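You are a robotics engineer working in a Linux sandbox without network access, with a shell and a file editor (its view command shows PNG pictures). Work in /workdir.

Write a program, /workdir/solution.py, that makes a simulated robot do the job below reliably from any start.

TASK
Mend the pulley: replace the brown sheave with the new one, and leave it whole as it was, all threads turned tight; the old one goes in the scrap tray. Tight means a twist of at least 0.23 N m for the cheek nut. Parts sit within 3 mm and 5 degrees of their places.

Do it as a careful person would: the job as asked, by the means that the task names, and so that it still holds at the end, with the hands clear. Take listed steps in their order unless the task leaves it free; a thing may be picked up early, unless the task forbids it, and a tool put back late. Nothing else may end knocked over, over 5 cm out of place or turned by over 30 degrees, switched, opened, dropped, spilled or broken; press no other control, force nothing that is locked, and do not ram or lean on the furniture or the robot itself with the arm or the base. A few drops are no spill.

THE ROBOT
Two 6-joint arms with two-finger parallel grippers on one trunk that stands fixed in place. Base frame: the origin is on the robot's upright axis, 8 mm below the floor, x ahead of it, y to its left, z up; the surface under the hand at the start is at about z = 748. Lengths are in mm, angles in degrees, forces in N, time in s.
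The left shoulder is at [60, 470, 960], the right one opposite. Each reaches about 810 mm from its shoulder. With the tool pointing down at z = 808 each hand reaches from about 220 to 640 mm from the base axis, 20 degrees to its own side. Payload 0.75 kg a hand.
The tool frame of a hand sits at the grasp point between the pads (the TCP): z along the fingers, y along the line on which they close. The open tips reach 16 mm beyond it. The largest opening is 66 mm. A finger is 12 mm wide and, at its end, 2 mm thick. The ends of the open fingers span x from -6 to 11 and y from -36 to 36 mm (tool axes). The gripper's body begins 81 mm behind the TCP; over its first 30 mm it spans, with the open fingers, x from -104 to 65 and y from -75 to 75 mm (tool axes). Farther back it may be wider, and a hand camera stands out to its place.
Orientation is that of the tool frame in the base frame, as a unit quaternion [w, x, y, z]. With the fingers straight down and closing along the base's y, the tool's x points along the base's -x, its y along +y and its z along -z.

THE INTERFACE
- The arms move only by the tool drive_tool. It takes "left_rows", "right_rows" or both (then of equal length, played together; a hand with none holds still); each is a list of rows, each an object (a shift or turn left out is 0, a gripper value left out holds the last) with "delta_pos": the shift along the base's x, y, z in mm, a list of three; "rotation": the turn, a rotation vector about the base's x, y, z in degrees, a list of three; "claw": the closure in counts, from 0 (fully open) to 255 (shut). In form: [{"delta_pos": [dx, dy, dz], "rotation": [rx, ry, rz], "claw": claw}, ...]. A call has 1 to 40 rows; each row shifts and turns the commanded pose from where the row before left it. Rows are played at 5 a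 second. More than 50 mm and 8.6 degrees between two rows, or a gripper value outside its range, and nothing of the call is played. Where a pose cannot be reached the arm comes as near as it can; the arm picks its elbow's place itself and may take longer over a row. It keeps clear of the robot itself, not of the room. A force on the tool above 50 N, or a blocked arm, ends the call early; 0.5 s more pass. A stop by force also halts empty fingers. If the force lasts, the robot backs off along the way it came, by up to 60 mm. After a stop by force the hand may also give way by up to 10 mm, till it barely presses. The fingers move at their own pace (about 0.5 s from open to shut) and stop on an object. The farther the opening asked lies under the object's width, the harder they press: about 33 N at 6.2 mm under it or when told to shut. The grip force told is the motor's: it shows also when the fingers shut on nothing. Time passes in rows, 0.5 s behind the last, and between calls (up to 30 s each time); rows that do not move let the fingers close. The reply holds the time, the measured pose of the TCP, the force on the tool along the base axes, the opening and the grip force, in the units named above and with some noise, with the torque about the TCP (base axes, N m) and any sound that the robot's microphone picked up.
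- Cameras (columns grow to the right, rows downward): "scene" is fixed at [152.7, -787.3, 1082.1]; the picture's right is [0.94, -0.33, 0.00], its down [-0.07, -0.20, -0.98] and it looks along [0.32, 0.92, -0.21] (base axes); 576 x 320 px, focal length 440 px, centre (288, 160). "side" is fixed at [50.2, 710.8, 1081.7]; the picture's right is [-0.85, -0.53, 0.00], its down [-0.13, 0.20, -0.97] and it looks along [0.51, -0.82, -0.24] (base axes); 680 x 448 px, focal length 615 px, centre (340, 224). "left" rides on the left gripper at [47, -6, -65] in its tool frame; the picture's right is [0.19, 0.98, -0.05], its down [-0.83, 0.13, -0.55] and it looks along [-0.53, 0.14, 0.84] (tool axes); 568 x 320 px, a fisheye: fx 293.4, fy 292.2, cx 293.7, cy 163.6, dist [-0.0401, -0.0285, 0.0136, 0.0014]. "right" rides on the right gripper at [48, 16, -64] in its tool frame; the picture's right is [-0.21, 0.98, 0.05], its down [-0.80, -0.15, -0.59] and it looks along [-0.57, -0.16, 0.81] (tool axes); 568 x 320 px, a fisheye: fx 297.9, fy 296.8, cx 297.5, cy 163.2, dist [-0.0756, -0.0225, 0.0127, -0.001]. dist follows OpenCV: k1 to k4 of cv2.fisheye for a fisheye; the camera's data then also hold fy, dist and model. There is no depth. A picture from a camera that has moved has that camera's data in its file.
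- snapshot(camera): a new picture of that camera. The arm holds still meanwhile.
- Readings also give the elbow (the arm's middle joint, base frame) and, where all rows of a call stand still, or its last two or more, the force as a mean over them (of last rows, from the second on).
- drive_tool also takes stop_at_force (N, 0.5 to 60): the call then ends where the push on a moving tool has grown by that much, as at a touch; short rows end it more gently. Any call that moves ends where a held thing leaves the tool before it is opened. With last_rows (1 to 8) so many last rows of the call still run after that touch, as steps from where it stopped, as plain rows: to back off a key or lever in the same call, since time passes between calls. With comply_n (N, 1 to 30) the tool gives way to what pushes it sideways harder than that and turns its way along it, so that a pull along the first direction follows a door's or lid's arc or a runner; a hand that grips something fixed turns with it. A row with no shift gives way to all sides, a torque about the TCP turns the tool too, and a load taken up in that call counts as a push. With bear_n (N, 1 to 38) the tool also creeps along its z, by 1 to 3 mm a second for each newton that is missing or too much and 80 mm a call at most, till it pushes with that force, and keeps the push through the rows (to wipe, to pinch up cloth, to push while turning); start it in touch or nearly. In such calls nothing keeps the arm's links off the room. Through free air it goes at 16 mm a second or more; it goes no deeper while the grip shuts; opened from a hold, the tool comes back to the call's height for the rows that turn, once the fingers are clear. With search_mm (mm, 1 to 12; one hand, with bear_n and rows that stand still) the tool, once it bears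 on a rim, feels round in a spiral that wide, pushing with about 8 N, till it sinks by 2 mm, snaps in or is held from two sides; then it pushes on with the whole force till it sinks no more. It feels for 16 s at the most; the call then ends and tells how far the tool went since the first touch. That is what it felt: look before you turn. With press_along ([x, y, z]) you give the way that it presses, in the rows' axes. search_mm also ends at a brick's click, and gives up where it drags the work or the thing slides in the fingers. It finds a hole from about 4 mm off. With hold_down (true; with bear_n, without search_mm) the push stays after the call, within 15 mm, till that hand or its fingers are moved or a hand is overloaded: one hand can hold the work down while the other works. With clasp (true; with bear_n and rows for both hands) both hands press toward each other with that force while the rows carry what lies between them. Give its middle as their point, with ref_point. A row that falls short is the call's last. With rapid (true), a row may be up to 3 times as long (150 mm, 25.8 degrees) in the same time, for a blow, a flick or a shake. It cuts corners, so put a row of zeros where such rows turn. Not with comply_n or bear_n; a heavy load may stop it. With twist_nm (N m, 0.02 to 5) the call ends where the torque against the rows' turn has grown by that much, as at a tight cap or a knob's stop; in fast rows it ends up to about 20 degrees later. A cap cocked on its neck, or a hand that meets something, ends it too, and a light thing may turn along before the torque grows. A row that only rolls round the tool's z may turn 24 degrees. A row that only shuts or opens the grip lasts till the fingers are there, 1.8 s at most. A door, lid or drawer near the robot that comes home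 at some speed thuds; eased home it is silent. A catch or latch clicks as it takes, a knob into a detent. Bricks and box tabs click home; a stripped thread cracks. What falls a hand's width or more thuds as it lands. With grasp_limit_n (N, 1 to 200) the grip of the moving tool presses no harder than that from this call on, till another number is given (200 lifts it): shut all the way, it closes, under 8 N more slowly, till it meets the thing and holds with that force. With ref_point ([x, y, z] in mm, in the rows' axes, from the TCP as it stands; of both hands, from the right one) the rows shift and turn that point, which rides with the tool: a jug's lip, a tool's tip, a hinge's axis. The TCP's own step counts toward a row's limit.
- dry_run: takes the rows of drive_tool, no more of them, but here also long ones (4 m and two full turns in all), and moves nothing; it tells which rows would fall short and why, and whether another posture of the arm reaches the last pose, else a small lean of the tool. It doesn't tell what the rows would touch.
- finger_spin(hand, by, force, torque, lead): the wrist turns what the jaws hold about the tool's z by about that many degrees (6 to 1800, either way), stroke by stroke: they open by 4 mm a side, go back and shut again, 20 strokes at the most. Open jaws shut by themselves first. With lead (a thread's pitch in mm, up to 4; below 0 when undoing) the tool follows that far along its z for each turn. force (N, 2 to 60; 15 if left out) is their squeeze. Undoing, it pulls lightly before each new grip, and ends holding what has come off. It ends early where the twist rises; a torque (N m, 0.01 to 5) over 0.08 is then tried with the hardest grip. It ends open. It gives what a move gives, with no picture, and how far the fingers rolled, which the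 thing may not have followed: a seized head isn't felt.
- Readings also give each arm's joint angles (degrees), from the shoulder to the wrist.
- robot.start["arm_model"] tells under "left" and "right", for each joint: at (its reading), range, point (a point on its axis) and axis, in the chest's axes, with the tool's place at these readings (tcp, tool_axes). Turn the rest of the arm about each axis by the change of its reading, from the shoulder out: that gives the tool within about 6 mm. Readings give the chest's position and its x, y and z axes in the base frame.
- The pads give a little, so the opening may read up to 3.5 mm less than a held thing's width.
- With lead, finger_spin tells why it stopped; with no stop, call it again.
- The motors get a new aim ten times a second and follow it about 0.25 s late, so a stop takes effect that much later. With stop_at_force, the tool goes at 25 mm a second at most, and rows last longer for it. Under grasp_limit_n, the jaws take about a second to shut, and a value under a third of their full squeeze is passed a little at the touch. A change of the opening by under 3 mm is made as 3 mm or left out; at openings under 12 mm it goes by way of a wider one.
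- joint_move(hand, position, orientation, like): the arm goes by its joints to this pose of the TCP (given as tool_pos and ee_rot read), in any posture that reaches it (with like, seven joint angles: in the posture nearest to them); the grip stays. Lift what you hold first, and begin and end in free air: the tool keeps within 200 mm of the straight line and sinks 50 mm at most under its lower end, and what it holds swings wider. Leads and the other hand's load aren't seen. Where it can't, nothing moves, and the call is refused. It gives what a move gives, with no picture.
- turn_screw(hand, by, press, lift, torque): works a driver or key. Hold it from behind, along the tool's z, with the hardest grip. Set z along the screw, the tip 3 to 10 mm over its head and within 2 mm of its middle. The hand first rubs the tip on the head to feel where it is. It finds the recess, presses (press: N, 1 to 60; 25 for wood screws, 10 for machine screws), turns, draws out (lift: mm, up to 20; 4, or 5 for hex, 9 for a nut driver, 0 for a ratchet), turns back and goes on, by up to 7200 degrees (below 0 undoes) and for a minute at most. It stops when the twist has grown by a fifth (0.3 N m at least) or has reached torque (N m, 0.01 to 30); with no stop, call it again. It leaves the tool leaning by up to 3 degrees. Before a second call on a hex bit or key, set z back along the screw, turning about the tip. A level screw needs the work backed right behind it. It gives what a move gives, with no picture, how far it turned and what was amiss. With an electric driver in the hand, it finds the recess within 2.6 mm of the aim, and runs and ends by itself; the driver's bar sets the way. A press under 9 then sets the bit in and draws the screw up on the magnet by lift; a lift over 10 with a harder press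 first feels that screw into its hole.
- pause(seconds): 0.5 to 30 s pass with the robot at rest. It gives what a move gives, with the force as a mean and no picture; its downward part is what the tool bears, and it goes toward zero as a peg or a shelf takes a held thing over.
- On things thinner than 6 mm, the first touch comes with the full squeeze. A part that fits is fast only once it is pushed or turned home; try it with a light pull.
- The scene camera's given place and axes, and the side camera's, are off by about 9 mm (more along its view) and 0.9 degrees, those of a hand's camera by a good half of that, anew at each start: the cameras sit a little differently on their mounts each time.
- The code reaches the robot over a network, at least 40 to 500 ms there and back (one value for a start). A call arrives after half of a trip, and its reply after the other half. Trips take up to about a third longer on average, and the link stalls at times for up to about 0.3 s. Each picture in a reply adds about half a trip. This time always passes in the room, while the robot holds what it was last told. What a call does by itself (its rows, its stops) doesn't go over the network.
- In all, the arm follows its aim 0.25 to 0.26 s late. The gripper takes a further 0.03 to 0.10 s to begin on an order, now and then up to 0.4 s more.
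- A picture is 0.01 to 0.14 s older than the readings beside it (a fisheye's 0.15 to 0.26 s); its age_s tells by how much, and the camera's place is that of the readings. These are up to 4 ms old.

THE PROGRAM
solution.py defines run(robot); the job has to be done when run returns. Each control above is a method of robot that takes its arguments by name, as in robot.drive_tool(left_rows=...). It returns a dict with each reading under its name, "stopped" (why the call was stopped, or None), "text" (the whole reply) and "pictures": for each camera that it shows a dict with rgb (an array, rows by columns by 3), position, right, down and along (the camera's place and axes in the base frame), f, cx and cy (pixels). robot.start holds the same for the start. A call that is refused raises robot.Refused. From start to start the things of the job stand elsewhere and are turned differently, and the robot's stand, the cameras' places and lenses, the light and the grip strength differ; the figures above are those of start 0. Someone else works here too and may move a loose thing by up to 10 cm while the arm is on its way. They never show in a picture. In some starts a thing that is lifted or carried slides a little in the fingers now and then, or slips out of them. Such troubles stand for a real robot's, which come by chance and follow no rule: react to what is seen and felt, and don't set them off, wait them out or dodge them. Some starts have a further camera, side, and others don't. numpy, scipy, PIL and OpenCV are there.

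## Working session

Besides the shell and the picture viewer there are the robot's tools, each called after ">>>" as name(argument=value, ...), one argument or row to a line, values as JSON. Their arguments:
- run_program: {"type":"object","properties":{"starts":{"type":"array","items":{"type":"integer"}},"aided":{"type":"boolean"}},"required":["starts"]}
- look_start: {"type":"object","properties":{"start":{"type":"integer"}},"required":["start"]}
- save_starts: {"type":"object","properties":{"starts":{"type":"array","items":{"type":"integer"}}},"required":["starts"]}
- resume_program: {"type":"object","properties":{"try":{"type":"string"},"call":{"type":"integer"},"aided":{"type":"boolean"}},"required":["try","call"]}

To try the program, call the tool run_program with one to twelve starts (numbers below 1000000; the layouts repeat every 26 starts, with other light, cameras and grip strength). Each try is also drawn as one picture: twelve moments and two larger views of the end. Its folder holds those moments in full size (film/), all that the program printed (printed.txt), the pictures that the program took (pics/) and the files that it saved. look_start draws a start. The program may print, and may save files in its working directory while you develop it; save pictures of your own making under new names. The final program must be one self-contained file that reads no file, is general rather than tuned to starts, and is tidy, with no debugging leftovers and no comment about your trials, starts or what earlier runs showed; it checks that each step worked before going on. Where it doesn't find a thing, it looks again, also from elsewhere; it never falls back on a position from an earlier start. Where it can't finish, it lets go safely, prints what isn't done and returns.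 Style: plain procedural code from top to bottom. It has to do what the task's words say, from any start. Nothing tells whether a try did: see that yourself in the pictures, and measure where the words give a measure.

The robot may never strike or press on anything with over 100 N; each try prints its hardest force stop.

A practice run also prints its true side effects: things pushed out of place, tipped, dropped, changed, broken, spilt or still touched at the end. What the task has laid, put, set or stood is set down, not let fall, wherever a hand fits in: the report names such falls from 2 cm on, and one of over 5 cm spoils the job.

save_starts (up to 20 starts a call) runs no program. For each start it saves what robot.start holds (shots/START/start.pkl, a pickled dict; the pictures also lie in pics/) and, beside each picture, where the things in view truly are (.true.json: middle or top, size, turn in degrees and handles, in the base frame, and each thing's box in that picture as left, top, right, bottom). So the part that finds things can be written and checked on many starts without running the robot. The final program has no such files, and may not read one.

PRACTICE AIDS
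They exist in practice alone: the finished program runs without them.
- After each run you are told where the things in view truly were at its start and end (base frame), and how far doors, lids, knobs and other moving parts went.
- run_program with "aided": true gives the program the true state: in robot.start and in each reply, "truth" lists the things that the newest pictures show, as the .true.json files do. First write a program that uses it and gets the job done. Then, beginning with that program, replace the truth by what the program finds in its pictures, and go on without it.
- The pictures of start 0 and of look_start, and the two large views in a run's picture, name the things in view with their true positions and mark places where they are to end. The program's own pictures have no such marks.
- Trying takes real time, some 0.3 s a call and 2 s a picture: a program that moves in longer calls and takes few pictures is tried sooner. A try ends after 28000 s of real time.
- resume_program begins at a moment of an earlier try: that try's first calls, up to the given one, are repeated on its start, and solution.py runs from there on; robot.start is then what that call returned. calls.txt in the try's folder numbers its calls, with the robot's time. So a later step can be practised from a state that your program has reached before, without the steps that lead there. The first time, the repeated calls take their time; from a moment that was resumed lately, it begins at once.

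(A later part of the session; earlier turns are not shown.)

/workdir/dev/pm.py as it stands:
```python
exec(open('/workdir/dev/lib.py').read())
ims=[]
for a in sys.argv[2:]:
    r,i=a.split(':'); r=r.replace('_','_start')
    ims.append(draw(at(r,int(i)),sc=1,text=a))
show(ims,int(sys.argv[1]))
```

>>> run_program(
  starts=[1015,412,424,149,125,126,129,61,70,127,1016,1014],
  aided=true,
)

```text
start 1015: the program ran to its end; ended at 1335 s after 716 calls; force stops 0; side effects: none; picture: runs/036_start1015/film.png
truly, at the start (base frame, mm): new sheave middle [322.0, 237.0, 766.0], turned -140.0 degrees; divider disc middle [441.0, 37.0, 800.0], turned -71.0 degrees; black sheave middle [441.0, 37.0, 814.0], turned -71.0 degrees; lifting eye middle [477.0, -67.0, 800.0], turned -71.0 degrees; upper cheek middle [452.0, 6.0, 832.0], turned -71.0 degrees; cheek nut middle [441.0, 37.0, 833.0], turned -71.0 degrees; cheek nut middle [467.0, -39.0, 833.0], turned -71.0 degrees; brown sheave middle [441.0, 37.0, 786.0], turned -71.0 degrees; pulley scrap top [462.0, -272.0, 760.0], turned 20.0 degrees; pulley frame middle [452.0, 6.0, 806.0], turned -71.0 degrees; pulley jig middle [458.0, -10.0, 761.0], turned -71.0 degrees; pulley parts board middle [438.0, 251.0, 755.0], turned -87.0 degrees; pulley spanner middle [360.0, -306.0, 768.0], turned -84.0 degrees; scrap tray middle [462.0, -272.0, 771.0], turned 20.0 degrees; pulley parts board middle [430.0, -299.0, 756.0], turned -84.0 degrees; leaflet middle [734.0, 39.0, 879.0], turned -87.0 degrees
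truly, at the end (base frame, mm): new sheave middle [443.0, 37.0, 786.0], turned -147.0 degrees; divider disc middle [443.0, 38.0, 800.0], turned -81.0 degrees; black sheave middle [443.0, 38.0, 814.0], turned -82.0 degrees; lifting eye middle [478.0, -66.0, 800.0], turned -70.0 degrees; upper cheek middle [453.0, 7.0, 832.0], turned -71.0 degrees; cheek nut middle [443.0, 38.0, 833.0], turned -34.0 degrees; cheek nut middle [468.0, -38.0, 833.0], turned -170.0 degrees; brown sheave middle [461.0, -271.0, 770.0], turned -54.0 degrees; pulley scrap top [462.0, -272.0, 760.0], turned 20.0 degrees; pulley spanner middle [360.0, -306.0, 768.0], turned -84.0 degrees; pulley parts board middle [430.0, -299.0, 756.0], turned -84.0 degrees; scrap tray middle [462.0, -272.0, 771.0], turned 20.0 degrees; pulley parts board middle [438.0, 251.0, 755.0], turned -87.0 degrees; green work t-shirt middle [454.0, 524.0, 788.0], its own corners (two of the hem, then the upper outer ends) [[318.0, 569.0, 748.0], [454.0, 542.0, 748.0], [368.0, 448.0, 749.0], [385.0, 603.0, 748.0]], the middle of its top edge [593.0, 514.0, 756.0], 13% lying open; pulley frame middle [453.0, 7.0, 806.0], turned -71.0 degrees; pulley jig middle [458.0, -10.0, 761.0], turned -71.0 degrees
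The nut over the sheaves is tight at 0.60 N m.
The nut by the eye is tight at 0.45 N m.
The pulley is mended.

start 412: the program ran to its end; ended at 1874 s after 852 calls; force stops 0; side effects: none; picture: runs/036_start412/film.png
truly, at the start (base frame, mm): new sheave middle [350.0, 348.0, 761.0], turned 73.0 degrees; divider disc middle [512.0, 185.0, 795.0], turned -84.0 degrees; black sheave middle [512.0, 185.0, 809.0], turned -84.0 degrees; lifting eye middle [524.0, 76.0, 795.0], turned -84.0 degrees; upper cheek middle [516.0, 153.0, 827.0], turned -84.0 degrees; cheek nut middle [512.0, 185.0, 828.0], turned -84.0 degrees; cheek nut middle [521.0, 105.0, 828.0], turned -84.0 degrees; brown sheave middle [512.0, 185.0, 781.0], turned -84.0 degrees; pulley scrap top [546.0, -125.0, 755.0], turned -97.0 degrees; pulley spanner middle [435.0, -135.0, 764.0], turned -90.0 degrees; pulley parts board middle [505.0, -135.0, 751.0], turned -90.0 degrees; scrap tray middle [546.0, -125.0, 766.0], turned -97.0 degrees; pulley frame middle [516.0, 153.0, 801.0], turned -84.0 degrees; pulley jig middle [517.0, 136.0, 756.0], turned -84.0 degrees; pulley parts board middle [456.0, 404.0, 750.0], turned -85.0 degrees
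truly, at the end (base frame, mm): new sheave middle [514.0, 184.0, 781.0], turned 67.0 degrees; divider disc middle [514.0, 184.0, 795.0], turned -85.0 degrees; black sheave middle [513.0, 184.0, 809.0], turned -86.0 degrees; lifting eye middle [524.0, 75.0, 795.0], turned -84.0 degrees; upper cheek middle [517.0, 152.0, 827.0], turned -85.0 degrees; cheek nut middle [514.0, 184.0, 828.0], turned -97.0 degrees; cheek nut middle [521.0, 105.0, 828.0], turned 101.0 degrees; brown sheave middle [547.0, -125.0, 765.0], turned -145.0 degrees; pulley scrap top [546.0, -125.0, 755.0], turned -97.0 degrees; pulley spanner middle [435.0, -135.0, 764.0], turned -90.0 degrees; pulley parts board middle [456.0, 403.0, 750.0], turned -85.0 degrees; pulley parts board middle [505.0, -135.0, 751.0], turned -90.0 degrees; green work t-shirt middle [454.0, 674.0, 783.0], its own corners (two of the hem, then the upper outer ends) [[315.0, 706.0, 744.0], [453.0, 692.0, 743.0], [375.0, 590.0, 745.0], [378.0, 746.0, 743.0]], the middle of its top edge [594.0, 677.0, 751.0], 13% lying open; scrap tray middle [546.0, -125.0, 766.0], turned -97.0 degrees; pulley frame middle [516.0, 152.0, 801.0], turned -85.0 degrees
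The nut over the sheaves is tight at 0.61 N m.
The nut by the eye is tight at 0.62 N m.
The pulley is mended.

start 424: the program ran to its end; ended at 1130 s after 684 calls; force stops 0; side effects: none; picture: runs/036_start424/film.png
truly, at the start (base frame, mm): new sheave middle [335.0, 284.0, 757.0], turned -23.0 degrees; divider disc middle [464.0, 171.0, 791.0], turned -75.0 degrees; black sheave middle [464.0, 171.0, 805.0], turned -75.0 degrees; lifting eye middle [492.0, 65.0, 791.0], turned -75.0 degrees; upper cheek middle [472.0, 139.0, 823.0], turned -75.0 degrees; cheek nut middle [464.0, 171.0, 824.0], turned -75.0 degrees; cheek nut middle [484.0, 93.0, 824.0], turned -75.0 degrees; brown sheave middle [464.0, 171.0, 777.0], turned -75.0 degrees; pulley scrap top [502.0, -142.0, 751.0], turned 76.0 degrees; pulley parts board middle [431.0, 405.0, 746.0], turned -81.0 degrees; pulley frame middle [472.0, 139.0, 797.0], turned -75.0 degrees; pulley spanner middle [402.0, -156.0, 760.0], turned -84.0 degrees; pulley jig middle [477.0, 123.0, 752.0], turned -75.0 degrees; pulley parts board middle [471.0, -149.0, 747.0], turned -85.0 degrees; scrap tray middle [502.0, -142.0, 762.0], turned 76.0 degrees; green work t-shirt middle [419.0, 659.0, 779.0], its own corners (two of the hem, then the upper outer ends) [[279.0, 690.0, 739.0], [417.0, 677.0, 739.0], [340.0, 575.0, 740.0], [342.0, 731.0, 739.0]], the middle of its top edge [558.0, 664.0, 747.0], 13% lying open
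truly, at the end (base frame, mm): new sheave middle [466.0, 171.0, 777.0], turned -23.0 degrees; divider disc middle [466.0, 171.0, 791.0], turned -82.0 degrees; black sheave middle [466.0, 171.0, 805.0], turned -85.0 degrees; lifting eye middle [491.0, 64.0, 791.0], turned -77.0 degrees; upper cheek middle [473.0, 139.0, 823.0], turned -77.0 degrees; cheek nut middle [466.0, 171.0, 824.0], turned 105.0 degrees; cheek nut middle [484.0, 93.0, 824.0], turned 90.0 degrees; brown sheave middle [501.0, -140.0, 761.0], turned -177.0 degrees; pulley scrap top [502.0, -142.0, 751.0], turned 76.0 degrees; pulley spanner middle [402.0, -156.0, 760.0], turned -84.0 degrees; pulley parts board middle [431.0, 405.0, 746.0], turned -81.0 degrees; pulley parts board middle [471.0, -149.0, 747.0], turned -85.0 degrees; green work t-shirt middle [419.0, 659.0, 779.0], its own corners (two of the hem, then the upper outer ends) [[279.0, 690.0, 739.0], [417.0, 677.0, 739.0], [340.0, 575.0, 740.0], [342.0, 731.0, 739.0]], the middle of its top edge [558.0, 664.0, 747.0], 13% lying open; scrap tray middle [502.0, -142.0, 762.0], turned 76.0 degrees; pulley frame middle [473.0, 139.0, 797.0], turned -77.0 degrees; pulley jig middle [477.0, 123.0, 752.0], turned -75.0 degrees
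The nut over the sheaves is tight at 0.46 N m.
The nut by the eye is tight at 0.42 N m.
The pulley is mended.

start 149: the program ran to its end; ended at 1235 s after 790 calls; force stops 0; side effects: none; picture: runs/036_start149/film.png
truly, at the start (base frame, mm): new sheave middle [468.0, 188.0, 755.0], turned 39.0 degrees; divider disc middle [416.0, -91.0, 789.0], turned -78.0 degrees; black sheave middle [416.0, -91.0, 803.0], turned -78.0 degrees; lifting eye middle [440.0, -198.0, 789.0], turned -78.0 degrees; upper cheek middle [423.0, -122.0, 821.0], turned -78.0 degrees; cheek nut middle [416.0, -91.0, 822.0], turned -78.0 degrees; cheek nut middle [434.0, -169.0, 822.0], turned 36.0 degrees; brown sheave middle [416.0, -91.0, 775.0], turned -78.0 degrees; pulley scrap top [448.0, -404.0, 749.0], turned 112.0 degrees; scrap tray middle [448.0, -404.0, 760.0], turned 112.0 degrees; pulley parts board middle [383.0, -414.0, 745.0], turned -96.0 degrees; pulley spanner middle [313.0, -407.0, 758.0], turned -96.0 degrees; pulley frame middle [423.0, -122.0, 795.0], turned -78.0 degrees; pulley jig middle [427.0, -139.0, 750.0], turned -78.0 degrees; pulley parts board middle [491.0, 158.0, 744.0], turned -98.0 degrees; leaflet middle [765.0, -201.0, 868.0], turned -80.0 degrees
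truly, at the end (base frame, mm): new sheave middle [418.0, -90.0, 775.0], turned 13.0 degrees; divider disc middle [418.0, -90.0, 789.0], turned -82.0 degrees; black sheave middle [418.0, -90.0, 803.0], turned -79.0 degrees; lifting eye middle [440.0, -197.0, 789.0], turned -77.0 degrees; upper cheek middle [424.0, -121.0, 821.0], turned -79.0 degrees; cheek nut middle [417.0, -89.0, 822.0], turned 62.0 degrees; cheek nut middle [433.0, -168.0, 822.0], turned 120.0 degrees; brown sheave middle [447.0, -404.0, 759.0], turned -108.0 degrees; pulley scrap top [449.0, -404.0, 749.0], turned 112.0 degrees; pulley spanner middle [313.0, -407.0, 758.0], turned -96.0 degrees; pulley parts board middle [383.0, -414.0, 745.0], turned -96.0 degrees; scrap tray middle [449.0, -404.0, 760.0], turned 112.0 degrees; pulley parts board middle [491.0, 158.0, 744.0], turned -98.0 degrees; green work t-shirt middle [494.0, 416.0, 777.0], its own corners (two of the hem, then the upper outer ends) [[364.0, 475.0, 737.0], [496.0, 434.0, 737.0], [399.0, 350.0, 738.0], [434.0, 502.0, 737.0]], the middle of its top edge [631.0, 390.0, 745.0], 13% lying open; pulley frame middle [424.0, -121.0, 795.0], turned -79.0 degrees; pulley jig middle [427.0, -139.0, 750.0], turned -78.0 degrees
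The nut over the sheaves is tight at 0.55 N m.
The nut by the eye is tight at 0.49 N m.
The pulley is mended.

start 125: the program ran to its end; ended at 1317 s after 673 calls; force stops 0; side effects: none; picture: runs/036_start125/film.png
truly, at the start (base frame, mm): new sheave middle [451.0, 430.0, 765.0], turned 44.0 degrees; divider disc middle [460.0, 183.0, 799.0], turned -69.0 degrees; black sheave middle [460.0, 183.0, 813.0], turned -69.0 degrees; lifting eye middle [500.0, 81.0, 799.0], turned -69.0 degrees; upper cheek middle [472.0, 153.0, 832.0], turned -69.0 degrees; cheek nut middle [460.0, 183.0, 833.0], turned -113.0 degrees; cheek nut middle [489.0, 109.0, 832.0], turned -69.0 degrees; brown sheave middle [460.0, 183.0, 785.0], turned -69.0 degrees; pulley scrap top [522.0, -163.0, 759.0], turned 106.0 degrees; pulley spanner middle [429.0, -146.0, 768.0], turned -93.0 degrees; pulley frame middle [472.0, 153.0, 805.0], turned -69.0 degrees; pulley parts board middle [499.0, -149.0, 756.0], turned -93.0 degrees; pulley jig middle [478.0, 137.0, 761.0], turned -69.0 degrees; scrap tray middle [522.0, -163.0, 770.0], turned 106.0 degrees; pulley parts board middle [477.0, 414.0, 755.0], turned -91.0 degrees
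truly, at the end (base frame, mm): new sheave middle [461.0, 185.0, 785.0], turned 5.0 degrees; divider disc middle [461.0, 185.0, 799.0], turned -68.0 degrees; black sheave middle [461.0, 185.0, 813.0], turned -69.0 degrees; lifting eye middle [499.0, 82.0, 799.0], turned -70.0 degrees; upper cheek middle [472.0, 154.0, 832.0], turned -70.0 degrees; cheek nut middle [461.0, 184.0, 832.0], turned 40.0 degrees; cheek nut middle [488.0, 109.0, 832.0], turned 102.0 degrees; brown sheave middle [521.0, -162.0, 769.0], turned -110.0 degrees; pulley scrap top [522.0, -163.0, 759.0], turned 106.0 degrees; pulley spanner middle [429.0, -146.0, 768.0], turned -93.0 degrees; pulley parts board middle [477.0, 416.0, 755.0], turned -91.0 degrees; pulley parts board middle [499.0, -149.0, 756.0], turned -93.0 degrees; scrap tray middle [522.0, -163.0, 770.0], turned 106.0 degrees; green work t-shirt middle [429.0, 668.0, 787.0], its own corners (two of the hem, then the upper outer ends) [[290.0, 703.0, 748.0], [428.0, 686.0, 747.0], [348.0, 586.0, 749.0], [354.0, 742.0, 747.0]], the middle of its top edge [568.0, 669.0, 755.0], 13% lying open; pulley frame middle [472.0, 154.0, 805.0], turned -70.0 degrees; pulley jig middle [478.0, 137.0, 761.0], turned -69.0 degrees
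The nut over the sheaves is tight at 0.39 N m.
The nut by the eye is tight at 0.53 N m.
The pulley is mended.

start 126: the program ran to its end; ended at 1592 s after 817 calls; force stops 0; side effects: none; picture: runs/036_start126/film.png
truly, at the start (base frame, mm): new sheave middle [350.0, 348.0, 761.0], turned 73.0 degrees; divider disc middle [512.0, 185.0, 795.0], turned -84.0 degrees; black sheave middle [512.0, 185.0, 809.0], turned -84.0 degrees; lifting eye middle [524.0, 76.0, 795.0], turned -84.0 degrees; upper cheek middle [516.0, 153.0, 827.0], turned -84.0 degrees; cheek nut middle [512.0, 185.0, 828.0], turned -84.0 degrees; cheek nut middle [521.0, 105.0, 828.0], turned -84.0 degrees; brown sheave middle [512.0, 185.0, 781.0], turned -84.0 degrees; pulley scrap top [546.0, -125.0, 755.0], turned -97.0 degrees; pulley parts board middle [456.0, 404.0, 750.0], turned -85.0 degrees; pulley frame middle [516.0, 153.0, 801.0], turned -84.0 degrees; pulley jig middle [517.0, 136.0, 756.0], turned -84.0 degrees; pulley spanner middle [435.0, -135.0, 764.0], turned -90.0 degrees; pulley parts board middle [505.0, -135.0, 751.0], turned -90.0 degrees; scrap tray middle [546.0, -125.0, 766.0], turned -97.0 degrees; leaflet middle [795.0, 183.0, 875.0], turned -88.0 degrees
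truly, at the end (base frame, mm): new sheave middle [513.0, 185.0, 781.0], turned 53.0 degrees; divider disc middle [513.0, 185.0, 795.0], turned -67.0 degrees; black sheave middle [513.0, 186.0, 809.0], turned -81.0 degrees; lifting eye middle [523.0, 77.0, 795.0], turned -83.0 degrees; upper cheek middle [516.0, 153.0, 827.0], turned -85.0 degrees; cheek nut middle [513.0, 186.0, 828.0], turned -11.0 degrees; cheek nut middle [520.0, 106.0, 828.0], turned 107.0 degrees; brown sheave middle [545.0, -124.0, 765.0], turned -129.0 degrees; pulley scrap top [546.0, -125.0, 755.0], turned -97.0 degrees; pulley spanner middle [435.0, -135.0, 764.0], turned -90.0 degrees; pulley parts board middle [456.0, 403.0, 750.0], turned -85.0 degrees; pulley parts board middle [505.0, -135.0, 751.0], turned -90.0 degrees; green work t-shirt middle [454.0, 674.0, 783.0], its own corners (two of the hem, then the upper outer ends) [[315.0, 706.0, 744.0], [453.0, 692.0, 743.0], [375.0, 590.0, 745.0], [378.0, 746.0, 743.0]], the middle of its top edge [594.0, 677.0, 751.0], 13% lying open; scrap tray middle [546.0, -125.0, 766.0], turned -97.0 degrees; pulley frame middle [516.0, 153.0, 801.0], turned -85.0 degrees
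The nut over the sheaves is tight at 0.48 N m.
The nut by the eye is tight at 0.45 N m.
The pulley is mended.

start 129: the program ran to its end; ended at 1547 s after 828 calls; force stops 0; side effects: none; picture: runs/036_start129/film.png
truly, at the start (base frame, mm): new sheave middle [323.0, 265.0, 750.0], turned 78.0 degrees; divider disc middle [477.0, 63.0, 784.0], turned -101.0 degrees; black sheave middle [477.0, 63.0, 798.0], turned -101.0 degrees; lifting eye middle [456.0, -44.0, 784.0], turned -101.0 degrees; upper cheek middle [471.0, 31.0, 816.0], turned -101.0 degrees; cheek nut middle [477.0, 63.0, 817.0], turned -101.0 degrees; cheek nut middle [462.0, -15.0, 817.0], turned 24.0 degrees; brown sheave middle [477.0, 63.0, 770.0], turned -101.0 degrees; pulley scrap top [531.0, -276.0, 744.0], turned -29.0 degrees; pulley frame middle [471.0, 31.0, 790.0], turned -101.0 degrees; pulley jig middle [468.0, 15.0, 745.0], turned -101.0 degrees; pulley parts board middle [398.0, 280.0, 739.0], turned -90.0 degrees; pulley spanner middle [405.0, -282.0, 753.0], turned -89.0 degrees; pulley parts board middle [475.0, -281.0, 740.0], turned -90.0 degrees; scrap tray middle [531.0, -276.0, 755.0], turned -29.0 degrees
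truly, at the end (base frame, mm): new sheave middle [479.0, 64.0, 770.0], turned 74.0 degrees; divider disc middle [479.0, 64.0, 784.0], turned -107.0 degrees; black sheave middle [479.0, 64.0, 798.0], turned -95.0 degrees; lifting eye middle [457.0, -43.0, 784.0], turned -100.0 degrees; upper cheek middle [472.0, 32.0, 816.0], turned -102.0 degrees; cheek nut middle [479.0, 64.0, 817.0], turned 40.0 degrees; cheek nut middle [462.0, -14.0, 817.0], turned -173.0 degrees; brown sheave middle [532.0, -275.0, 754.0], turned -164.0 degrees; pulley scrap top [531.0, -276.0, 744.0], turned -29.0 degrees; pulley spanner middle [405.0, -282.0, 753.0], turned -89.0 degrees; pulley parts board middle [398.0, 280.0, 739.0], turned -90.0 degrees; green work t-shirt middle [401.0, 535.0, 772.0], its own corners (two of the hem, then the upper outer ends) [[262.0, 567.0, 733.0], [400.0, 553.0, 732.0], [322.0, 451.0, 734.0], [325.0, 607.0, 732.0]], the middle of its top edge [541.0, 538.0, 740.0], 13% lying open; pulley parts board middle [475.0, -281.0, 740.0], turned -90.0 degrees; scrap tray middle [531.0, -276.0, 755.0], turned -29.0 degrees; pulley frame middle [472.0, 32.0, 790.0], turned -103.0 degrees; pulley jig middle [468.0, 15.0, 745.0], turned -101.0 degrees
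The divider slipped from the fingers.
The divider is not where it should be; searching for it.
The nut over the sheaves is tight at 0.49 N m.
The nut by the eye is tight at 0.58 N m.
The pulley is mended.

start 61: the program ran to its end; ended at 1420 s after 789 calls; force stops 0; side effects: none; picture: runs/036_start61/film.png
truly, at the start (base frame, mm): new sheave middle [408.0, 307.0, 755.0], turned 120.0 degrees; divider disc middle [466.0, 103.0, 789.0], turned -104.0 degrees; black sheave middle [466.0, 103.0, 803.0], turned -104.0 degrees; lifting eye middle [440.0, -4.0, 789.0], turned -104.0 degrees; upper cheek middle [459.0, 71.0, 821.0], turned -104.0 degrees; cheek nut middle [466.0, 103.0, 824.0], turned 121.0 degrees; cheek nut middle [447.0, 25.0, 822.0], turned -104.0 degrees; brown sheave middle [466.0, 103.0, 775.0], turned -104.0 degrees; pulley scrap top [485.0, -223.0, 749.0], turned -56.0 degrees; pulley parts board middle [466.0, 327.0, 744.0], turned -88.0 degrees; pulley spanner middle [376.0, -230.0, 758.0], turned -92.0 degrees; pulley frame middle [459.0, 71.0, 795.0], turned -104.0 degrees; pulley jig middle [455.0, 54.0, 750.0], turned -104.0 degrees; scrap tray middle [485.0, -223.0, 760.0], turned -56.0 degrees; pulley parts board middle [446.0, -232.0, 745.0], turned -92.0 degrees; green work t-shirt middle [432.0, 595.0, 777.0], its own corners (two of the hem, then the upper outer ends) [[295.0, 633.0, 738.0], [432.0, 613.0, 737.0], [350.0, 515.0, 739.0], [359.0, 671.0, 737.0]], the middle of its top edge [572.0, 592.0, 745.0], 13% lying open
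truly, at the end (base frame, mm): new sheave middle [468.0, 103.0, 775.0], turned 102.0 degrees; divider disc middle [468.0, 103.0, 789.0], turned -101.0 degrees; black sheave middle [468.0, 103.0, 803.0], turned -114.0 degrees; lifting eye middle [439.0, -3.0, 789.0], turned -105.0 degrees; upper cheek middle [460.0, 72.0, 821.0], turned -105.0 degrees; cheek nut middle [468.0, 103.0, 822.0], turned 33.0 degrees; cheek nut middle [447.0, 26.0, 822.0], turned 25.0 degrees; brown sheave middle [481.0, -220.0, 759.0], turned 155.0 degrees; pulley scrap top [485.0, -223.0, 749.0], turned -56.0 degrees; pulley spanner middle [376.0, -230.0, 758.0], turned -92.0 degrees; pulley parts board middle [446.0, -232.0, 745.0], turned -92.0 degrees; scrap tray middle [485.0, -223.0, 760.0], turned -56.0 degrees; pulley parts board middle [467.0, 327.0, 744.0], turned -88.0 degrees; green work t-shirt middle [432.0, 595.0, 777.0], its own corners (two of the hem, then the upper outer ends) [[295.0, 633.0, 738.0], [432.0, 613.0, 737.0], [350.0, 515.0, 739.0], [359.0, 671.0, 737.0]], the middle of its top edge [572.0, 592.0, 745.0], 13% lying open; pulley frame middle [459.0, 72.0, 795.0], turned -105.0 degrees; pulley jig middle [455.0, 55.0, 750.0], turned -104.0 degrees
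The nut over the sheaves is tight at 0.57 N m.
The nut by the eye is tight at 0.52 N m.
The pulley is mended.

start 70: the program ran to its end; ended at 1658 s after 774 calls; force stops 0; side effects: none; picture: runs/036_start70/film.png
truly, at the start (base frame, mm): new sheave middle [494.0, 308.0, 752.0], turned 160.0 degrees; divider disc middle [503.0, 171.0, 786.0], turned -91.0 degrees; black sheave middle [503.0, 171.0, 800.0], turned -91.0 degrees; lifting eye middle [500.0, 62.0, 786.0], turned -91.0 degrees; upper cheek middle [502.0, 139.0, 819.0], turned -91.0 degrees; cheek nut middle [503.0, 171.0, 821.0], turned 24.0 degrees; cheek nut middle [501.0, 91.0, 822.0], turned -134.0 degrees; brown sheave middle [503.0, 171.0, 772.0], turned -91.0 degrees; pulley scrap top [571.0, -121.0, 746.0], turned 176.0 degrees; pulley parts board middle [456.0, 399.0, 742.0], turned -85.0 degrees; pulley frame middle [502.0, 139.0, 792.0], turned -91.0 degrees; pulley jig middle [502.0, 122.0, 748.0], turned -91.0 degrees; pulley spanner middle [463.0, -150.0, 755.0], turned -79.0 degrees; pulley parts board middle [532.0, -138.0, 743.0], turned -79.0 degrees; scrap tray middle [571.0, -121.0, 757.0], turned 176.0 degrees
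truly, at the end (base frame, mm): new sheave middle [504.0, 172.0, 772.0], turned 144.0 degrees; divider disc middle [504.0, 172.0, 786.0], turned -97.0 degrees; black sheave middle [504.0, 172.0, 800.0], turned -92.0 degrees; lifting eye middle [500.0, 63.0, 786.0], turned -92.0 degrees; upper cheek middle [503.0, 140.0, 819.0], turned -92.0 degrees; cheek nut middle [504.0, 172.0, 819.0], turned -72.0 degrees; cheek nut middle [501.0, 92.0, 819.0], turned 143.0 degrees; brown sheave middle [570.0, -120.0, 756.0], turned -80.0 degrees; pulley scrap top [571.0, -121.0, 746.0], turned 176.0 degrees; pulley spanner middle [463.0, -150.0, 755.0], turned -79.0 degrees; pulley parts board middle [456.0, 399.0, 742.0], turned -85.0 degrees; pulley parts board middle [532.0, -138.0, 743.0], turned -79.0 degrees; green work t-shirt middle [457.0, 679.0, 774.0], its own corners (two of the hem, then the upper outer ends) [[319.0, 713.0, 735.0], [456.0, 697.0, 734.0], [377.0, 596.0, 736.0], [383.0, 752.0, 734.0]], the middle of its top edge [597.0, 679.0, 742.0], 13% lying open; scrap tray middle [571.0, -121.0, 757.0], turned 176.0 degrees; pulley frame middle [503.0, 140.0, 792.0], turned -92.0 degrees; pulley jig middle [502.0, 122.0, 748.0], turned -91.0 degrees
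The nut over the sheaves is tight at 0.48 N m.
The nut by the eye is tight at 0.54 N m.
The pulley is mended.

start 127: the program ran to its end; ended at 2117 s after 963 calls; force stops 0; side effects: none; picture: runs/036_start127/film.png
truly, at the start (base frame, mm): new sheave middle [344.0, 214.0, 759.0], turned 145.0 degrees; divider disc middle [473.0, 76.0, 793.0], turned -80.0 degrees; black sheave middle [473.0, 76.0, 807.0], turned -80.0 degrees; lifting eye middle [492.0, -32.0, 793.0], turned -80.0 degrees; upper cheek middle [479.0, 44.0, 826.0], turned -80.0 degrees; cheek nut middle [473.0, 76.0, 828.0], turned -57.0 degrees; cheek nut middle [487.0, -3.0, 826.0], turned -80.0 degrees; brown sheave middle [473.0, 76.0, 779.0], turned -80.0 degrees; pulley scrap top [472.0, -245.0, 753.0], turned 103.0 degrees; pulley spanner middle [367.0, -235.0, 762.0], turned -105.0 degrees; pulley frame middle [479.0, 44.0, 799.0], turned -80.0 degrees; pulley jig middle [482.0, 27.0, 755.0], turned -80.0 degrees; pulley parts board middle [435.0, -252.0, 750.0], turned -105.0 degrees; scrap tray middle [472.0, -245.0, 764.0], turned 103.0 degrees; pulley parts board middle [476.0, 310.0, 749.0], turned -91.0 degrees
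truly, at the end (base frame, mm): new sheave middle [475.0, 76.0, 779.0], turned 141.0 degrees; divider disc middle [475.0, 76.0, 793.0], turned -84.0 degrees; black sheave middle [475.0, 76.0, 807.0], turned -87.0 degrees; lifting eye middle [492.0, -32.0, 793.0], turned -82.0 degrees; upper cheek middle [480.0, 44.0, 826.0], turned -82.0 degrees; cheek nut middle [475.0, 76.0, 826.0], turned -20.0 degrees; cheek nut middle [487.0, -3.0, 826.0], turned -171.0 degrees; brown sheave middle [470.0, -244.0, 763.0], turned -121.0 degrees; pulley scrap top [471.0, -245.0, 753.0], turned 102.0 degrees; pulley spanner middle [367.0, -235.0, 762.0], turned -105.0 degrees; pulley parts board middle [435.0, -252.0, 750.0], turned -105.0 degrees; scrap tray middle [471.0, -245.0, 764.0], turned 102.0 degrees; pulley parts board middle [456.0, 314.0, 749.0], turned -95.0 degrees; green work t-shirt middle [495.0, 560.0, 781.0], its own corners (two of the hem, then the upper outer ends) [[362.0, 613.0, 742.0], [496.0, 578.0, 742.0], [404.0, 489.0, 743.0], [431.0, 643.0, 741.0]], the middle of its top edge [633.0, 541.0, 749.0], 13% lying open; pulley frame middle [480.0, 44.0, 799.0], turned -81.0 degrees; pulley jig middle [483.0, 27.0, 755.0], turned -80.0 degrees
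The upper cheek slipped from the fingers.
The upper cheek is not where it should be; searching for it.
The nut over the sheaves is tight at 0.37 N m.
The nut by the eye is tight at 0.40 N m.
The pulley is mended.

start 1016: the program ran to its end; ended at 1337 s after 754 calls; force stops 0; side effects: none; picture: runs/036_start1016/film.png
truly, at the start (base frame, mm): new sheave middle [465.0, 155.0, 757.0], turned 66.0 degrees; divider disc middle [440.0, -78.0, 791.0], turned -84.0 degrees; black sheave middle [440.0, -78.0, 805.0], turned -84.0 degrees; lifting eye middle [451.0, -187.0, 791.0], turned -84.0 degrees; upper cheek middle [443.0, -111.0, 823.0], turned -84.0 degrees; cheek nut middle [440.0, -78.0, 826.0], turned 147.0 degrees; cheek nut middle [448.0, -158.0, 825.0], turned 108.0 degrees; brown sheave middle [440.0, -78.0, 777.0], turned -84.0 degrees; pulley scrap top [430.0, -395.0, 751.0], turned -145.0 degrees; pulley parts board middle [462.0, 150.0, 746.0], turned -87.0 degrees; pulley frame middle [443.0, -111.0, 797.0], turned -84.0 degrees; pulley jig middle [445.0, -128.0, 752.0], turned -84.0 degrees; pulley spanner middle [323.0, -411.0, 760.0], turned -90.0 degrees; scrap tray middle [430.0, -395.0, 762.0], turned -145.0 degrees; pulley parts board middle [394.0, -411.0, 747.0], turned -90.0 degrees; green work t-shirt middle [479.0, 415.0, 779.0], its own corners (two of the hem, then the upper outer ends) [[347.0, 469.0, 739.0], [481.0, 433.0, 739.0], [387.0, 345.0, 740.0], [416.0, 499.0, 739.0]], the middle of its top edge [617.0, 394.0, 747.0], 13% lying open
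truly, at the end (base frame, mm): new sheave middle [441.0, -79.0, 777.0], turned 7.0 degrees; divider disc middle [441.0, -78.0, 791.0], turned -81.0 degrees; black sheave middle [441.0, -78.0, 805.0], turned -94.0 degrees; lifting eye middle [451.0, -188.0, 791.0], turned -85.0 degrees; upper cheek middle [444.0, -111.0, 823.0], turned -86.0 degrees; cheek nut middle [441.0, -79.0, 824.0], turned -56.0 degrees; cheek nut middle [448.0, -158.0, 824.0], turned -71.0 degrees; brown sheave middle [433.0, -395.0, 761.0], turned -159.0 degrees; pulley scrap top [433.0, -395.0, 751.0], turned -145.0 degrees; pulley spanner middle [325.0, -410.0, 760.0], turned -90.0 degrees; pulley parts board middle [395.0, -411.0, 747.0], turned -90.0 degrees; scrap tray middle [433.0, -395.0, 762.0], turned -145.0 degrees; pulley parts board middle [462.0, 150.0, 746.0], turned -87.0 degrees; green work t-shirt middle [479.0, 415.0, 779.0], its own corners (two of the hem, then the upper outer ends) [[347.0, 469.0, 739.0], [481.0, 433.0, 739.0], [387.0, 345.0, 740.0], [416.0, 499.0, 739.0]], the middle of its top edge [617.0, 394.0, 747.0], 13% lying open; pulley frame middle [444.0, -111.0, 797.0], turned -85.0 degrees; pulley jig middle [445.0, -128.0, 752.0], turned -84.0 degrees
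The upper cheek is not where it should be; searching for it.
The nut over the sheaves is tight at 0.50 N m.
The nut by the eye is tight at 0.61 N m.
The pulley is mended.

start 1014: the program ran to its end; ended at 1950 s after 954 calls; force stops 0; side effects: none; picture: runs/036_start1014/film.png
truly, at the start (base frame, mm): new sheave middle [366.0, 234.0, 767.0], turned 169.0 degrees; divider disc middle [479.0, 71.0, 801.0], turned -90.0 degrees; black sheave middle [479.0, 71.0, 815.0], turned -90.0 degrees; lifting eye middle [479.0, -38.0, 801.0], turned -90.0 degrees; upper cheek middle [479.0, 39.0, 833.0], turned -90.0 degrees; cheek nut middle [479.0, 71.0, 834.0], turned -90.0 degrees; cheek nut middle [479.0, -9.0, 834.0], turned -90.0 degrees; brown sheave middle [479.0, 71.0, 787.0], turned -90.0 degrees; pulley scrap top [551.0, -238.0, 761.0], turned -89.0 degrees; pulley spanner middle [441.0, -246.0, 769.0], turned -81.0 degrees; pulley frame middle [479.0, 39.0, 807.0], turned -90.0 degrees; pulley jig middle [479.0, 22.0, 762.0], turned -90.0 degrees; pulley parts board middle [510.0, -236.0, 757.0], turned -81.0 degrees; scrap tray middle [551.0, -238.0, 772.0], turned -89.0 degrees; pulley parts board middle [480.0, 322.0, 756.0], turned -88.0 degrees
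truly, at the end (base frame, mm): new sheave middle [480.0, 71.0, 787.0], turned 170.0 degrees; divider disc middle [480.0, 72.0, 801.0], turned -95.0 degrees; black sheave middle [480.0, 71.0, 815.0], turned -81.0 degrees; lifting eye middle [478.0, -38.0, 801.0], turned -91.0 degrees; upper cheek middle [480.0, 39.0, 833.0], turned -91.0 degrees; cheek nut middle [480.0, 72.0, 834.0], turned 101.0 degrees; cheek nut middle [479.0, -8.0, 834.0], turned -109.0 degrees; brown sheave middle [549.0, -235.0, 771.0], turned -145.0 degrees; pulley scrap top [552.0, -238.0, 761.0], turned -89.0 degrees; pulley spanner middle [441.0, -246.0, 769.0], turned -81.0 degrees; pulley parts board middle [480.0, 322.0, 756.0], turned -88.0 degrees; pulley parts board middle [510.0, -236.0, 757.0], turned -81.0 degrees; green work t-shirt middle [451.0, 568.0, 789.0], its own corners (two of the hem, then the upper outer ends) [[313.0, 604.0, 749.0], [450.0, 586.0, 749.0], [369.0, 486.0, 750.0], [377.0, 642.0, 749.0]], the middle of its top edge [591.0, 567.0, 757.0], 13% lying open; scrap tray middle [552.0, -238.0, 772.0], turned -89.0 degrees; pulley frame middle [479.0, 39.0, 807.0], turned -91.0 degrees; pulley jig middle [479.0, 22.0, 762.0], turned -90.0 degrees
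The divider slipped from the fingers.
The divider is not where it should be; searching for it.
The nut over the sheaves is tight at 0.38 N m.
The nut by the eye is tight at 0.42 N m.
The pulley is mended.
```

```bash
cd /workdir; for d in runs/036_*; do echo "$d strokes $(grep -c stroke $d/out.txt) off $(grep -c OFF $d/out.txt) broke $(grep -c broke $d/out.txt) nutlooks $(grep -c '\] nut ' $d/out.txt) takes $(grep -c '\] take' $d/out.txt) puts $(grep -c '\] put' $d/out.txt) !! $(grep -c '!!' $d/out.txt)"; done; grep OFF runs/036_*/out.txt | cut -c6-110 | head -30; python3 - <<'EOF'
import pickle,numpy as np
L=pickle.load(open('/workdir/runs/036_start127/log.pkl','rb')); last=None
for i,l in enumerate(L):
    for t in l[2].get('truth') or []:
        if 'board' in t['name'] and t['centre'][1]>0:
            c=np.array(t['centre'])
            if last is None or np.linalg.norm(c-last)>2: last=c; print(i,c)
EOF
```

```text
runs/036_start1014 strokes 248 off 0 broke 2 nutlooks 28 takes 14 puts 13 !! 1
runs/036_start1015 strokes 126 off 0 broke 2 nutlooks 13 takes 12 puts 12 !! 0
runs/036_start1016 strokes 76 off 0 broke 2 nutlooks 21 takes 13 puts 13 !! 0
runs/036_start125 strokes 82 off 0 broke 2 nutlooks 20 takes 13 puts 13 !! 0
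runs/036_start126 strokes 128 off 0 broke 3 nutlooks 17 takes 13 puts 15 !! 0
runs/036_start127 strokes 232 off 0 broke 2 nutlooks 30 takes 14 puts 14 !! 1
runs/036_start129 strokes 158 off 0 broke 2 nutlooks 19 takes 13 puts 12 !! 1
runs/036_start149 strokes 82 off 0 broke 2 nutlooks 23 takes 13 puts 14 !! 0
runs/036_start412 strokes 130 off 3 broke 5 nutlooks 23 takes 13 puts 13 !! 2
runs/036_start424 strokes 82 off 0 broke 2 nutlooks 16 takes 13 puts 13 !! 0
runs/036_start61 strokes 118 off 0 broke 2 nutlooks 13 takes 13 puts 13 !! 0
runs/036_start70 strokes 110 off 0 broke 2 nutlooks 16 takes 13 puts 13 !! 0
036_start412/out.txt:[189] stroke 12.19 16.6 [ 1.6 7.6 -2.1] OFF
036_start412/out.txt:[201] stroke 10.78 12.9 [-2.5 -3.1 1.4] OFF
036_start412/out.txt:[217] stroke 11.05 14.4 [ 0.5 -3.8 3.7] OFF
0 [476. 310. 749.]
604 [456. 314. 749.]
```

```bash
cd /workdir && awk -F'[][]' '$2>=170 && $2<=250' runs/036_start412/out.txt | grep -v 'truth pull\|truth lift' | cut -c1-150 | head -60; echo; awk -F'[][]' '$2>=575 && $2<=625' runs/036_start127/out.txt | grep -v truth | cut -c1-150 | head -24
```

```text
[170] stroke 2.19 24.4 [ 0. -0.5 -2. ] 
[171] stroke 3.19 16.6 [ 1. 3.2 -1.6] 
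[172] stroke 3.19 24.4 [-0.2 0.6 -0.7] 
[173] stroke 4.19 16.6 [ 1.3 2.6 -0.9] 
[174] stroke 4.19 24.4 [ 1.3 0.7 -2. ] 
[175] stroke 5.19 16.6 [ 0.3 1.3 -2. ] 
[176] stroke 5.19 24.4 [ 2. -0.1 -0.7] 
[177] stroke 6.19 16.6 [-0.1 0.5 -0.6] 
[178] stroke 6.19 24.4 [-0.2 0.8 -1.7] 
[179] stroke 7.19 16.6 [-0.2 2.3 -1.9] 
[180] stroke 7.19 24.4 [-0.5 -0.2 -0.4] 
[181] stroke 8.19 16.6 [ 0.5 2.6 -0.9] 
[182] stroke 8.19 24.4 [-0.3 0.7 0. ] 
[183] stroke 9.19 16.6 [ 0.6 1.6 -0.2] 
[184] stroke 9.19 24.4 [-0.7 0.9 -1.4] 
[185] stroke 10.19 16.6 [ 0.7 2.2 -1.5] 
[186] stroke 10.19 24.4 [ 1.6 0.2 -0.5] 
[187] stroke 11.19 16.6 [ 1. 0.7 -0.3] 
[188] stroke 11.19 24.4 [ 0.3 -0.6 -1.5] 
[189] stroke 12.19 16.6 [ 1.6 7.6 -2.1] OFF
[192] pulley left 0.92 0.95 [ 0.29 0.72 -0.09] 0.58
[194] nut nut over the sheaves -50 (0.92 9.78 22.8)
[194] truth cheek nut (((511.0 185.0 837.0) 112.0 0) ((535.0 324.0 755.0) 136.0 0))
[198] broke -0.62 16.3 240
[199] stroke 9.78 24.1 [-0.7 1.5 -0.7] 
[200] !! drive_tool {'stopped': 'stopped in row 8 (left hand): the held thing left the tool; the commanded pose is now the measured one'}
[201] stroke 10.78 12.9 [-2.5 -3.1 1.4] OFF
[204] pulley left 0.93 0.94 [ 0.57 0.31 -0.15] -1.81
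[206] nut nut over the sheaves -50 (0.77 9.86 19.84)
[208] nut nut over the sheaves 50 (0.92 10.05 20.16)
[208] truth cheek nut (((513.0 185.0 837.0) 110.0 0) ((535.0 324.0 755.0) 136.0 0))
[214] broke -0.61 16.3 240
[215] stroke 10.05 24.1 [0.4 0. 0.3] 
[216] !! drive_tool {'stopped': 'stopped in row 8 (left hand): the held thing left the tool; the commanded pose is now the measured one'}
[217] stroke 11.05 14.4 [ 0.5 -3.8 3.7] OFF
[220] pulley left 0.93 0.95 [-0.18 -0.47 -0.19] -0.27
[222] nut nut over the sheaves -50 (0.9 9.84 19.91)
[222] truth cheek nut (((513.0 185.0 837.0) 109.0 0) ((535.0 324.0 755.0) 136.0 0))
[228] broke -0.03 16.3 240
[229] stroke 9.84 24.1 [ 1.8 -0.3 0.4] 
[230] stroke 10.84 16.6 [ 0.9 -0.3 0.3] 
[231] stroke 10.84 24.4 [0.2 0.6 0.7] 
[232] stroke 11.84 16.6 [1.1 0.9 0.6] 
[235] pulley left 0.94 0.94 [-0.07 0.38 -0.21] 0.08
[237] nut nut over the sheaves -50 (0.9 9.88 27.02)
[237] truth cheek nut (((513.0 185.0 837.0) -63.0 0) ((535.0 324.0 755.0) 136.0 0))
[239] pulley left 0.95 0.94 [ 0.13 -0.05 -0.07] 0.03
[245] take nut over the sheaves left [-0.2 0.2 0.5] 16.3 lean 0.0 roll 0.5
[248] hold nut over the sheaves 0.92 0.66 [ 0.19 -0.06 0.62] [ 0.05 -0.6 -0.04] 16.3

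[575] take upper cheek left [ 0.1 -0. -0.5] 15.5 lean 17.98 roll -84.2
[576] !! drive_tool {'stopped': 'stopped in row 7 (left hand): the held thing left the tool; the commanded pose is now the measured one'}
[580] pulley left 0.16 0.88 [ 3.63 -1.2 -0. ] -0.71
[580] seated upper cheek 0.26 0.84 [ 1.9 -1. -10. ]
[582] pulley left 0.09 0.83 [ 0.03 -3.39 -0. ] 4.67
[582] seated upper cheek 0.31 0.78 [ 2.6 1.7 -8.5]
[584] pulley left 0.29 1.0 [-0.78 4.21 0.03] 0.49
[584] seated upper cheek 0.41 0.8 [ 0.9 -0.1 -1.7]
[586] hunt upper cheek 0.82 [463.4 308.83 756.87]
[588] part upper cheek left 12 0.88 0.92 [-0.1 0.3 0.5] [-0. 0.] 0.92 1.3 8.32
[590] part upper cheek left 6 0.83 1.0 [ 0.2 -0.4 0.6] [-0. -0.] 0.92 0.91 8.96
[592] pulley left 0.78 0.57 [ 0.27 0.18 -0.08] -0.03
[594] part upper cheek left 25 0.9 0.94 [-0.1 0.1 -0.9] [-0. 0.] 0.95 1.29 8.05
[597] part upper cheek left 10 0.9 0.65 [0.1 1.2 0.6] [-0.02 0.01] 0.9 0.0 8.64
[604] take upper cheek left [ 0.6 -0.3 -0.3] 15.5 lean 17.99 roll -86.1
[607] hold upper cheek 0.74 0.41 [-0.42 0.21 0.86] [ 0.02 0.2 -0.76] 15.5
[617] sink [ 1.1 -0.3 16.3] 3.0
[618] wiggle 1.0 [ 0.5 0.1 15.9]
[619] wiggle 1.8 [-1.4 1.7 6. ]
[624] sink [ 0.4 -0.2 0.5] 3.0
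[625] hold upper cheek 0.75 0.41 [ 0.15 0.18 -0.45] [-0.3 -0.59 -0.31] 15.5
[625] put upper cheek pulley 0.43 0.43 0.7 1356.4
```

```bash
cd /workdir && python3 - <<'EOF'
import pickle,numpy as np
L=pickle.load(open('/workdir/runs/036_start127/log.pkl','rb'))
for i in list(range(573,579))+list(range(597,607)):
    r=L[i][2]
    print(i,L[i][0],r.get('left_tool_pos'),r.get('left_wrist_force'),r.get('left_opening'),[(t['name'][-5:],t['centre'],t['yaw'],t['tilt']) for t in r.get('truth') or [] if ('board' in t['name'] and t['centre'][1]>0) or t['name']=='upper cheek'])
EOF
python3 dev/pm.py 2 036_127:594 036_127:597
```

```text
573 drive_tool [450.4, 277.7, 768.7] [-2.3, 2.9, 6.1] 31.9 [('cheek', [453.0, 283.0, 757.0], -80.0, 0), ('board', [477.0, 310.0, 749.0], -91.0, 0)]
574 drive_tool [449.9, 276.7, 768.4] [9.2, -2.6, -1.7] 31.9 [('cheek', [453.0, 283.0, 757.0], -80.0, 0), ('board', [477.0, 310.0, 749.0], -91.0, 0)]
575 drive_tool [449.7, 276.4, 768.3] [1.8, 0.5, 0.5] 15.5 [('cheek', [452.0, 283.0, 757.0], -80.0, 0), ('board', [477.0, 310.0, 749.0], -91.0, 0)]
576 drive_tool [453.4, 278.4, 871.8] [-0.1, 0.2, 0.8] 0.0 [('cheek', [455.0, 281.0, 757.0], -83.0, 0), ('board', [477.0, 310.0, 749.0], -91.0, 0)]
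577 pause [453.4, 278.4, 871.8] [-0.7, 1.2, 0.0] 0.0 [('cheek', [455.0, 281.0, 757.0], -83.0, 0), ('board', [477.0, 310.0, 749.0], -91.0, 0)]
578 drive_tool [453.4, 278.5, 871.8] [-1.1, 0.3, 0.0] 31.9 [('cheek', [455.0, 281.0, 757.0], -83.0, 0), ('board', [477.0, 310.0, 749.0], -91.0, 0)]
597 snapshot None None None [('cheek', [455.0, 281.0, 757.0], -83.0, 0), ('board', [477.0, 310.0, 749.0], -91.0, 0)]
598 drive_tool [451.7, 274.5, 790.6] [-7.4, 0.6, -3.2] 31.9 [('cheek', [455.0, 281.0, 757.0], -83.0, 0), ('board', [477.0, 310.0, 749.0], -91.0, 0)]
599 drive_tool [453.2, 274.0, 791.4] [-3.9, 1.0, -1.2] 31.9 [('cheek', [455.0, 281.0, 757.0], -83.0, 0), ('board', [477.0, 310.0, 749.0], -91.0, 0)]
600 drive_tool [453.9, 275.5, 791.5] [4.9, -1.2, -1.4] 31.9 [('cheek', [455.0, 281.0, 757.0], -83.0, 0), ('board', [477.0, 310.0, 749.0], -91.0, 0)]
601 drive_tool [450.6, 275.5, 771.5] [-4.3, 2.6, 4.4] 31.9 [('cheek', [455.0, 281.0, 757.0], -83.0, 0), ('board', [477.0, 310.0, 749.0], -91.0, 0)]
602 drive_tool [453.7, 274.3, 773.4] [1.2, -0.3, -6.8] 31.9 [('cheek', [455.0, 281.0, 757.0], -83.0, 0), ('board', [477.0, 310.0, 749.0], -91.0, 0)]
603 drive_tool [452.9, 274.4, 768.6] [2.4, -1.6, 4.1] 31.9 [('cheek', [455.0, 281.0, 757.0], -83.0, 0), ('board', [477.0, 310.0, 749.0], -91.0, 0)]
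604 drive_tool [453.2, 274.9, 768.0] [-2.7, 0.8, 4.0] 15.5 [('cheek', [456.0, 280.0, 757.0], -84.0, 1), ('board', [456.0, 314.0, 749.0], -95.0, 0)]
605 drive_tool [455.2, 278.6, 868.4] [1.0, 0.8, -11.3] 15.5 [('cheek', [456.0, 282.0, 859.0], -84.0, 1), ('board', [456.0, 314.0, 749.0], -95.0, 0)]
606 drive_tool [484.7, 40.6, 860.7] [-18.5, 18.3, -2.5] 15.5 [('cheek', [481.0, 44.0, 853.0], -81.0, 3), ('board', [456.0, 314.0, 749.0], -95.0, 0)]
```

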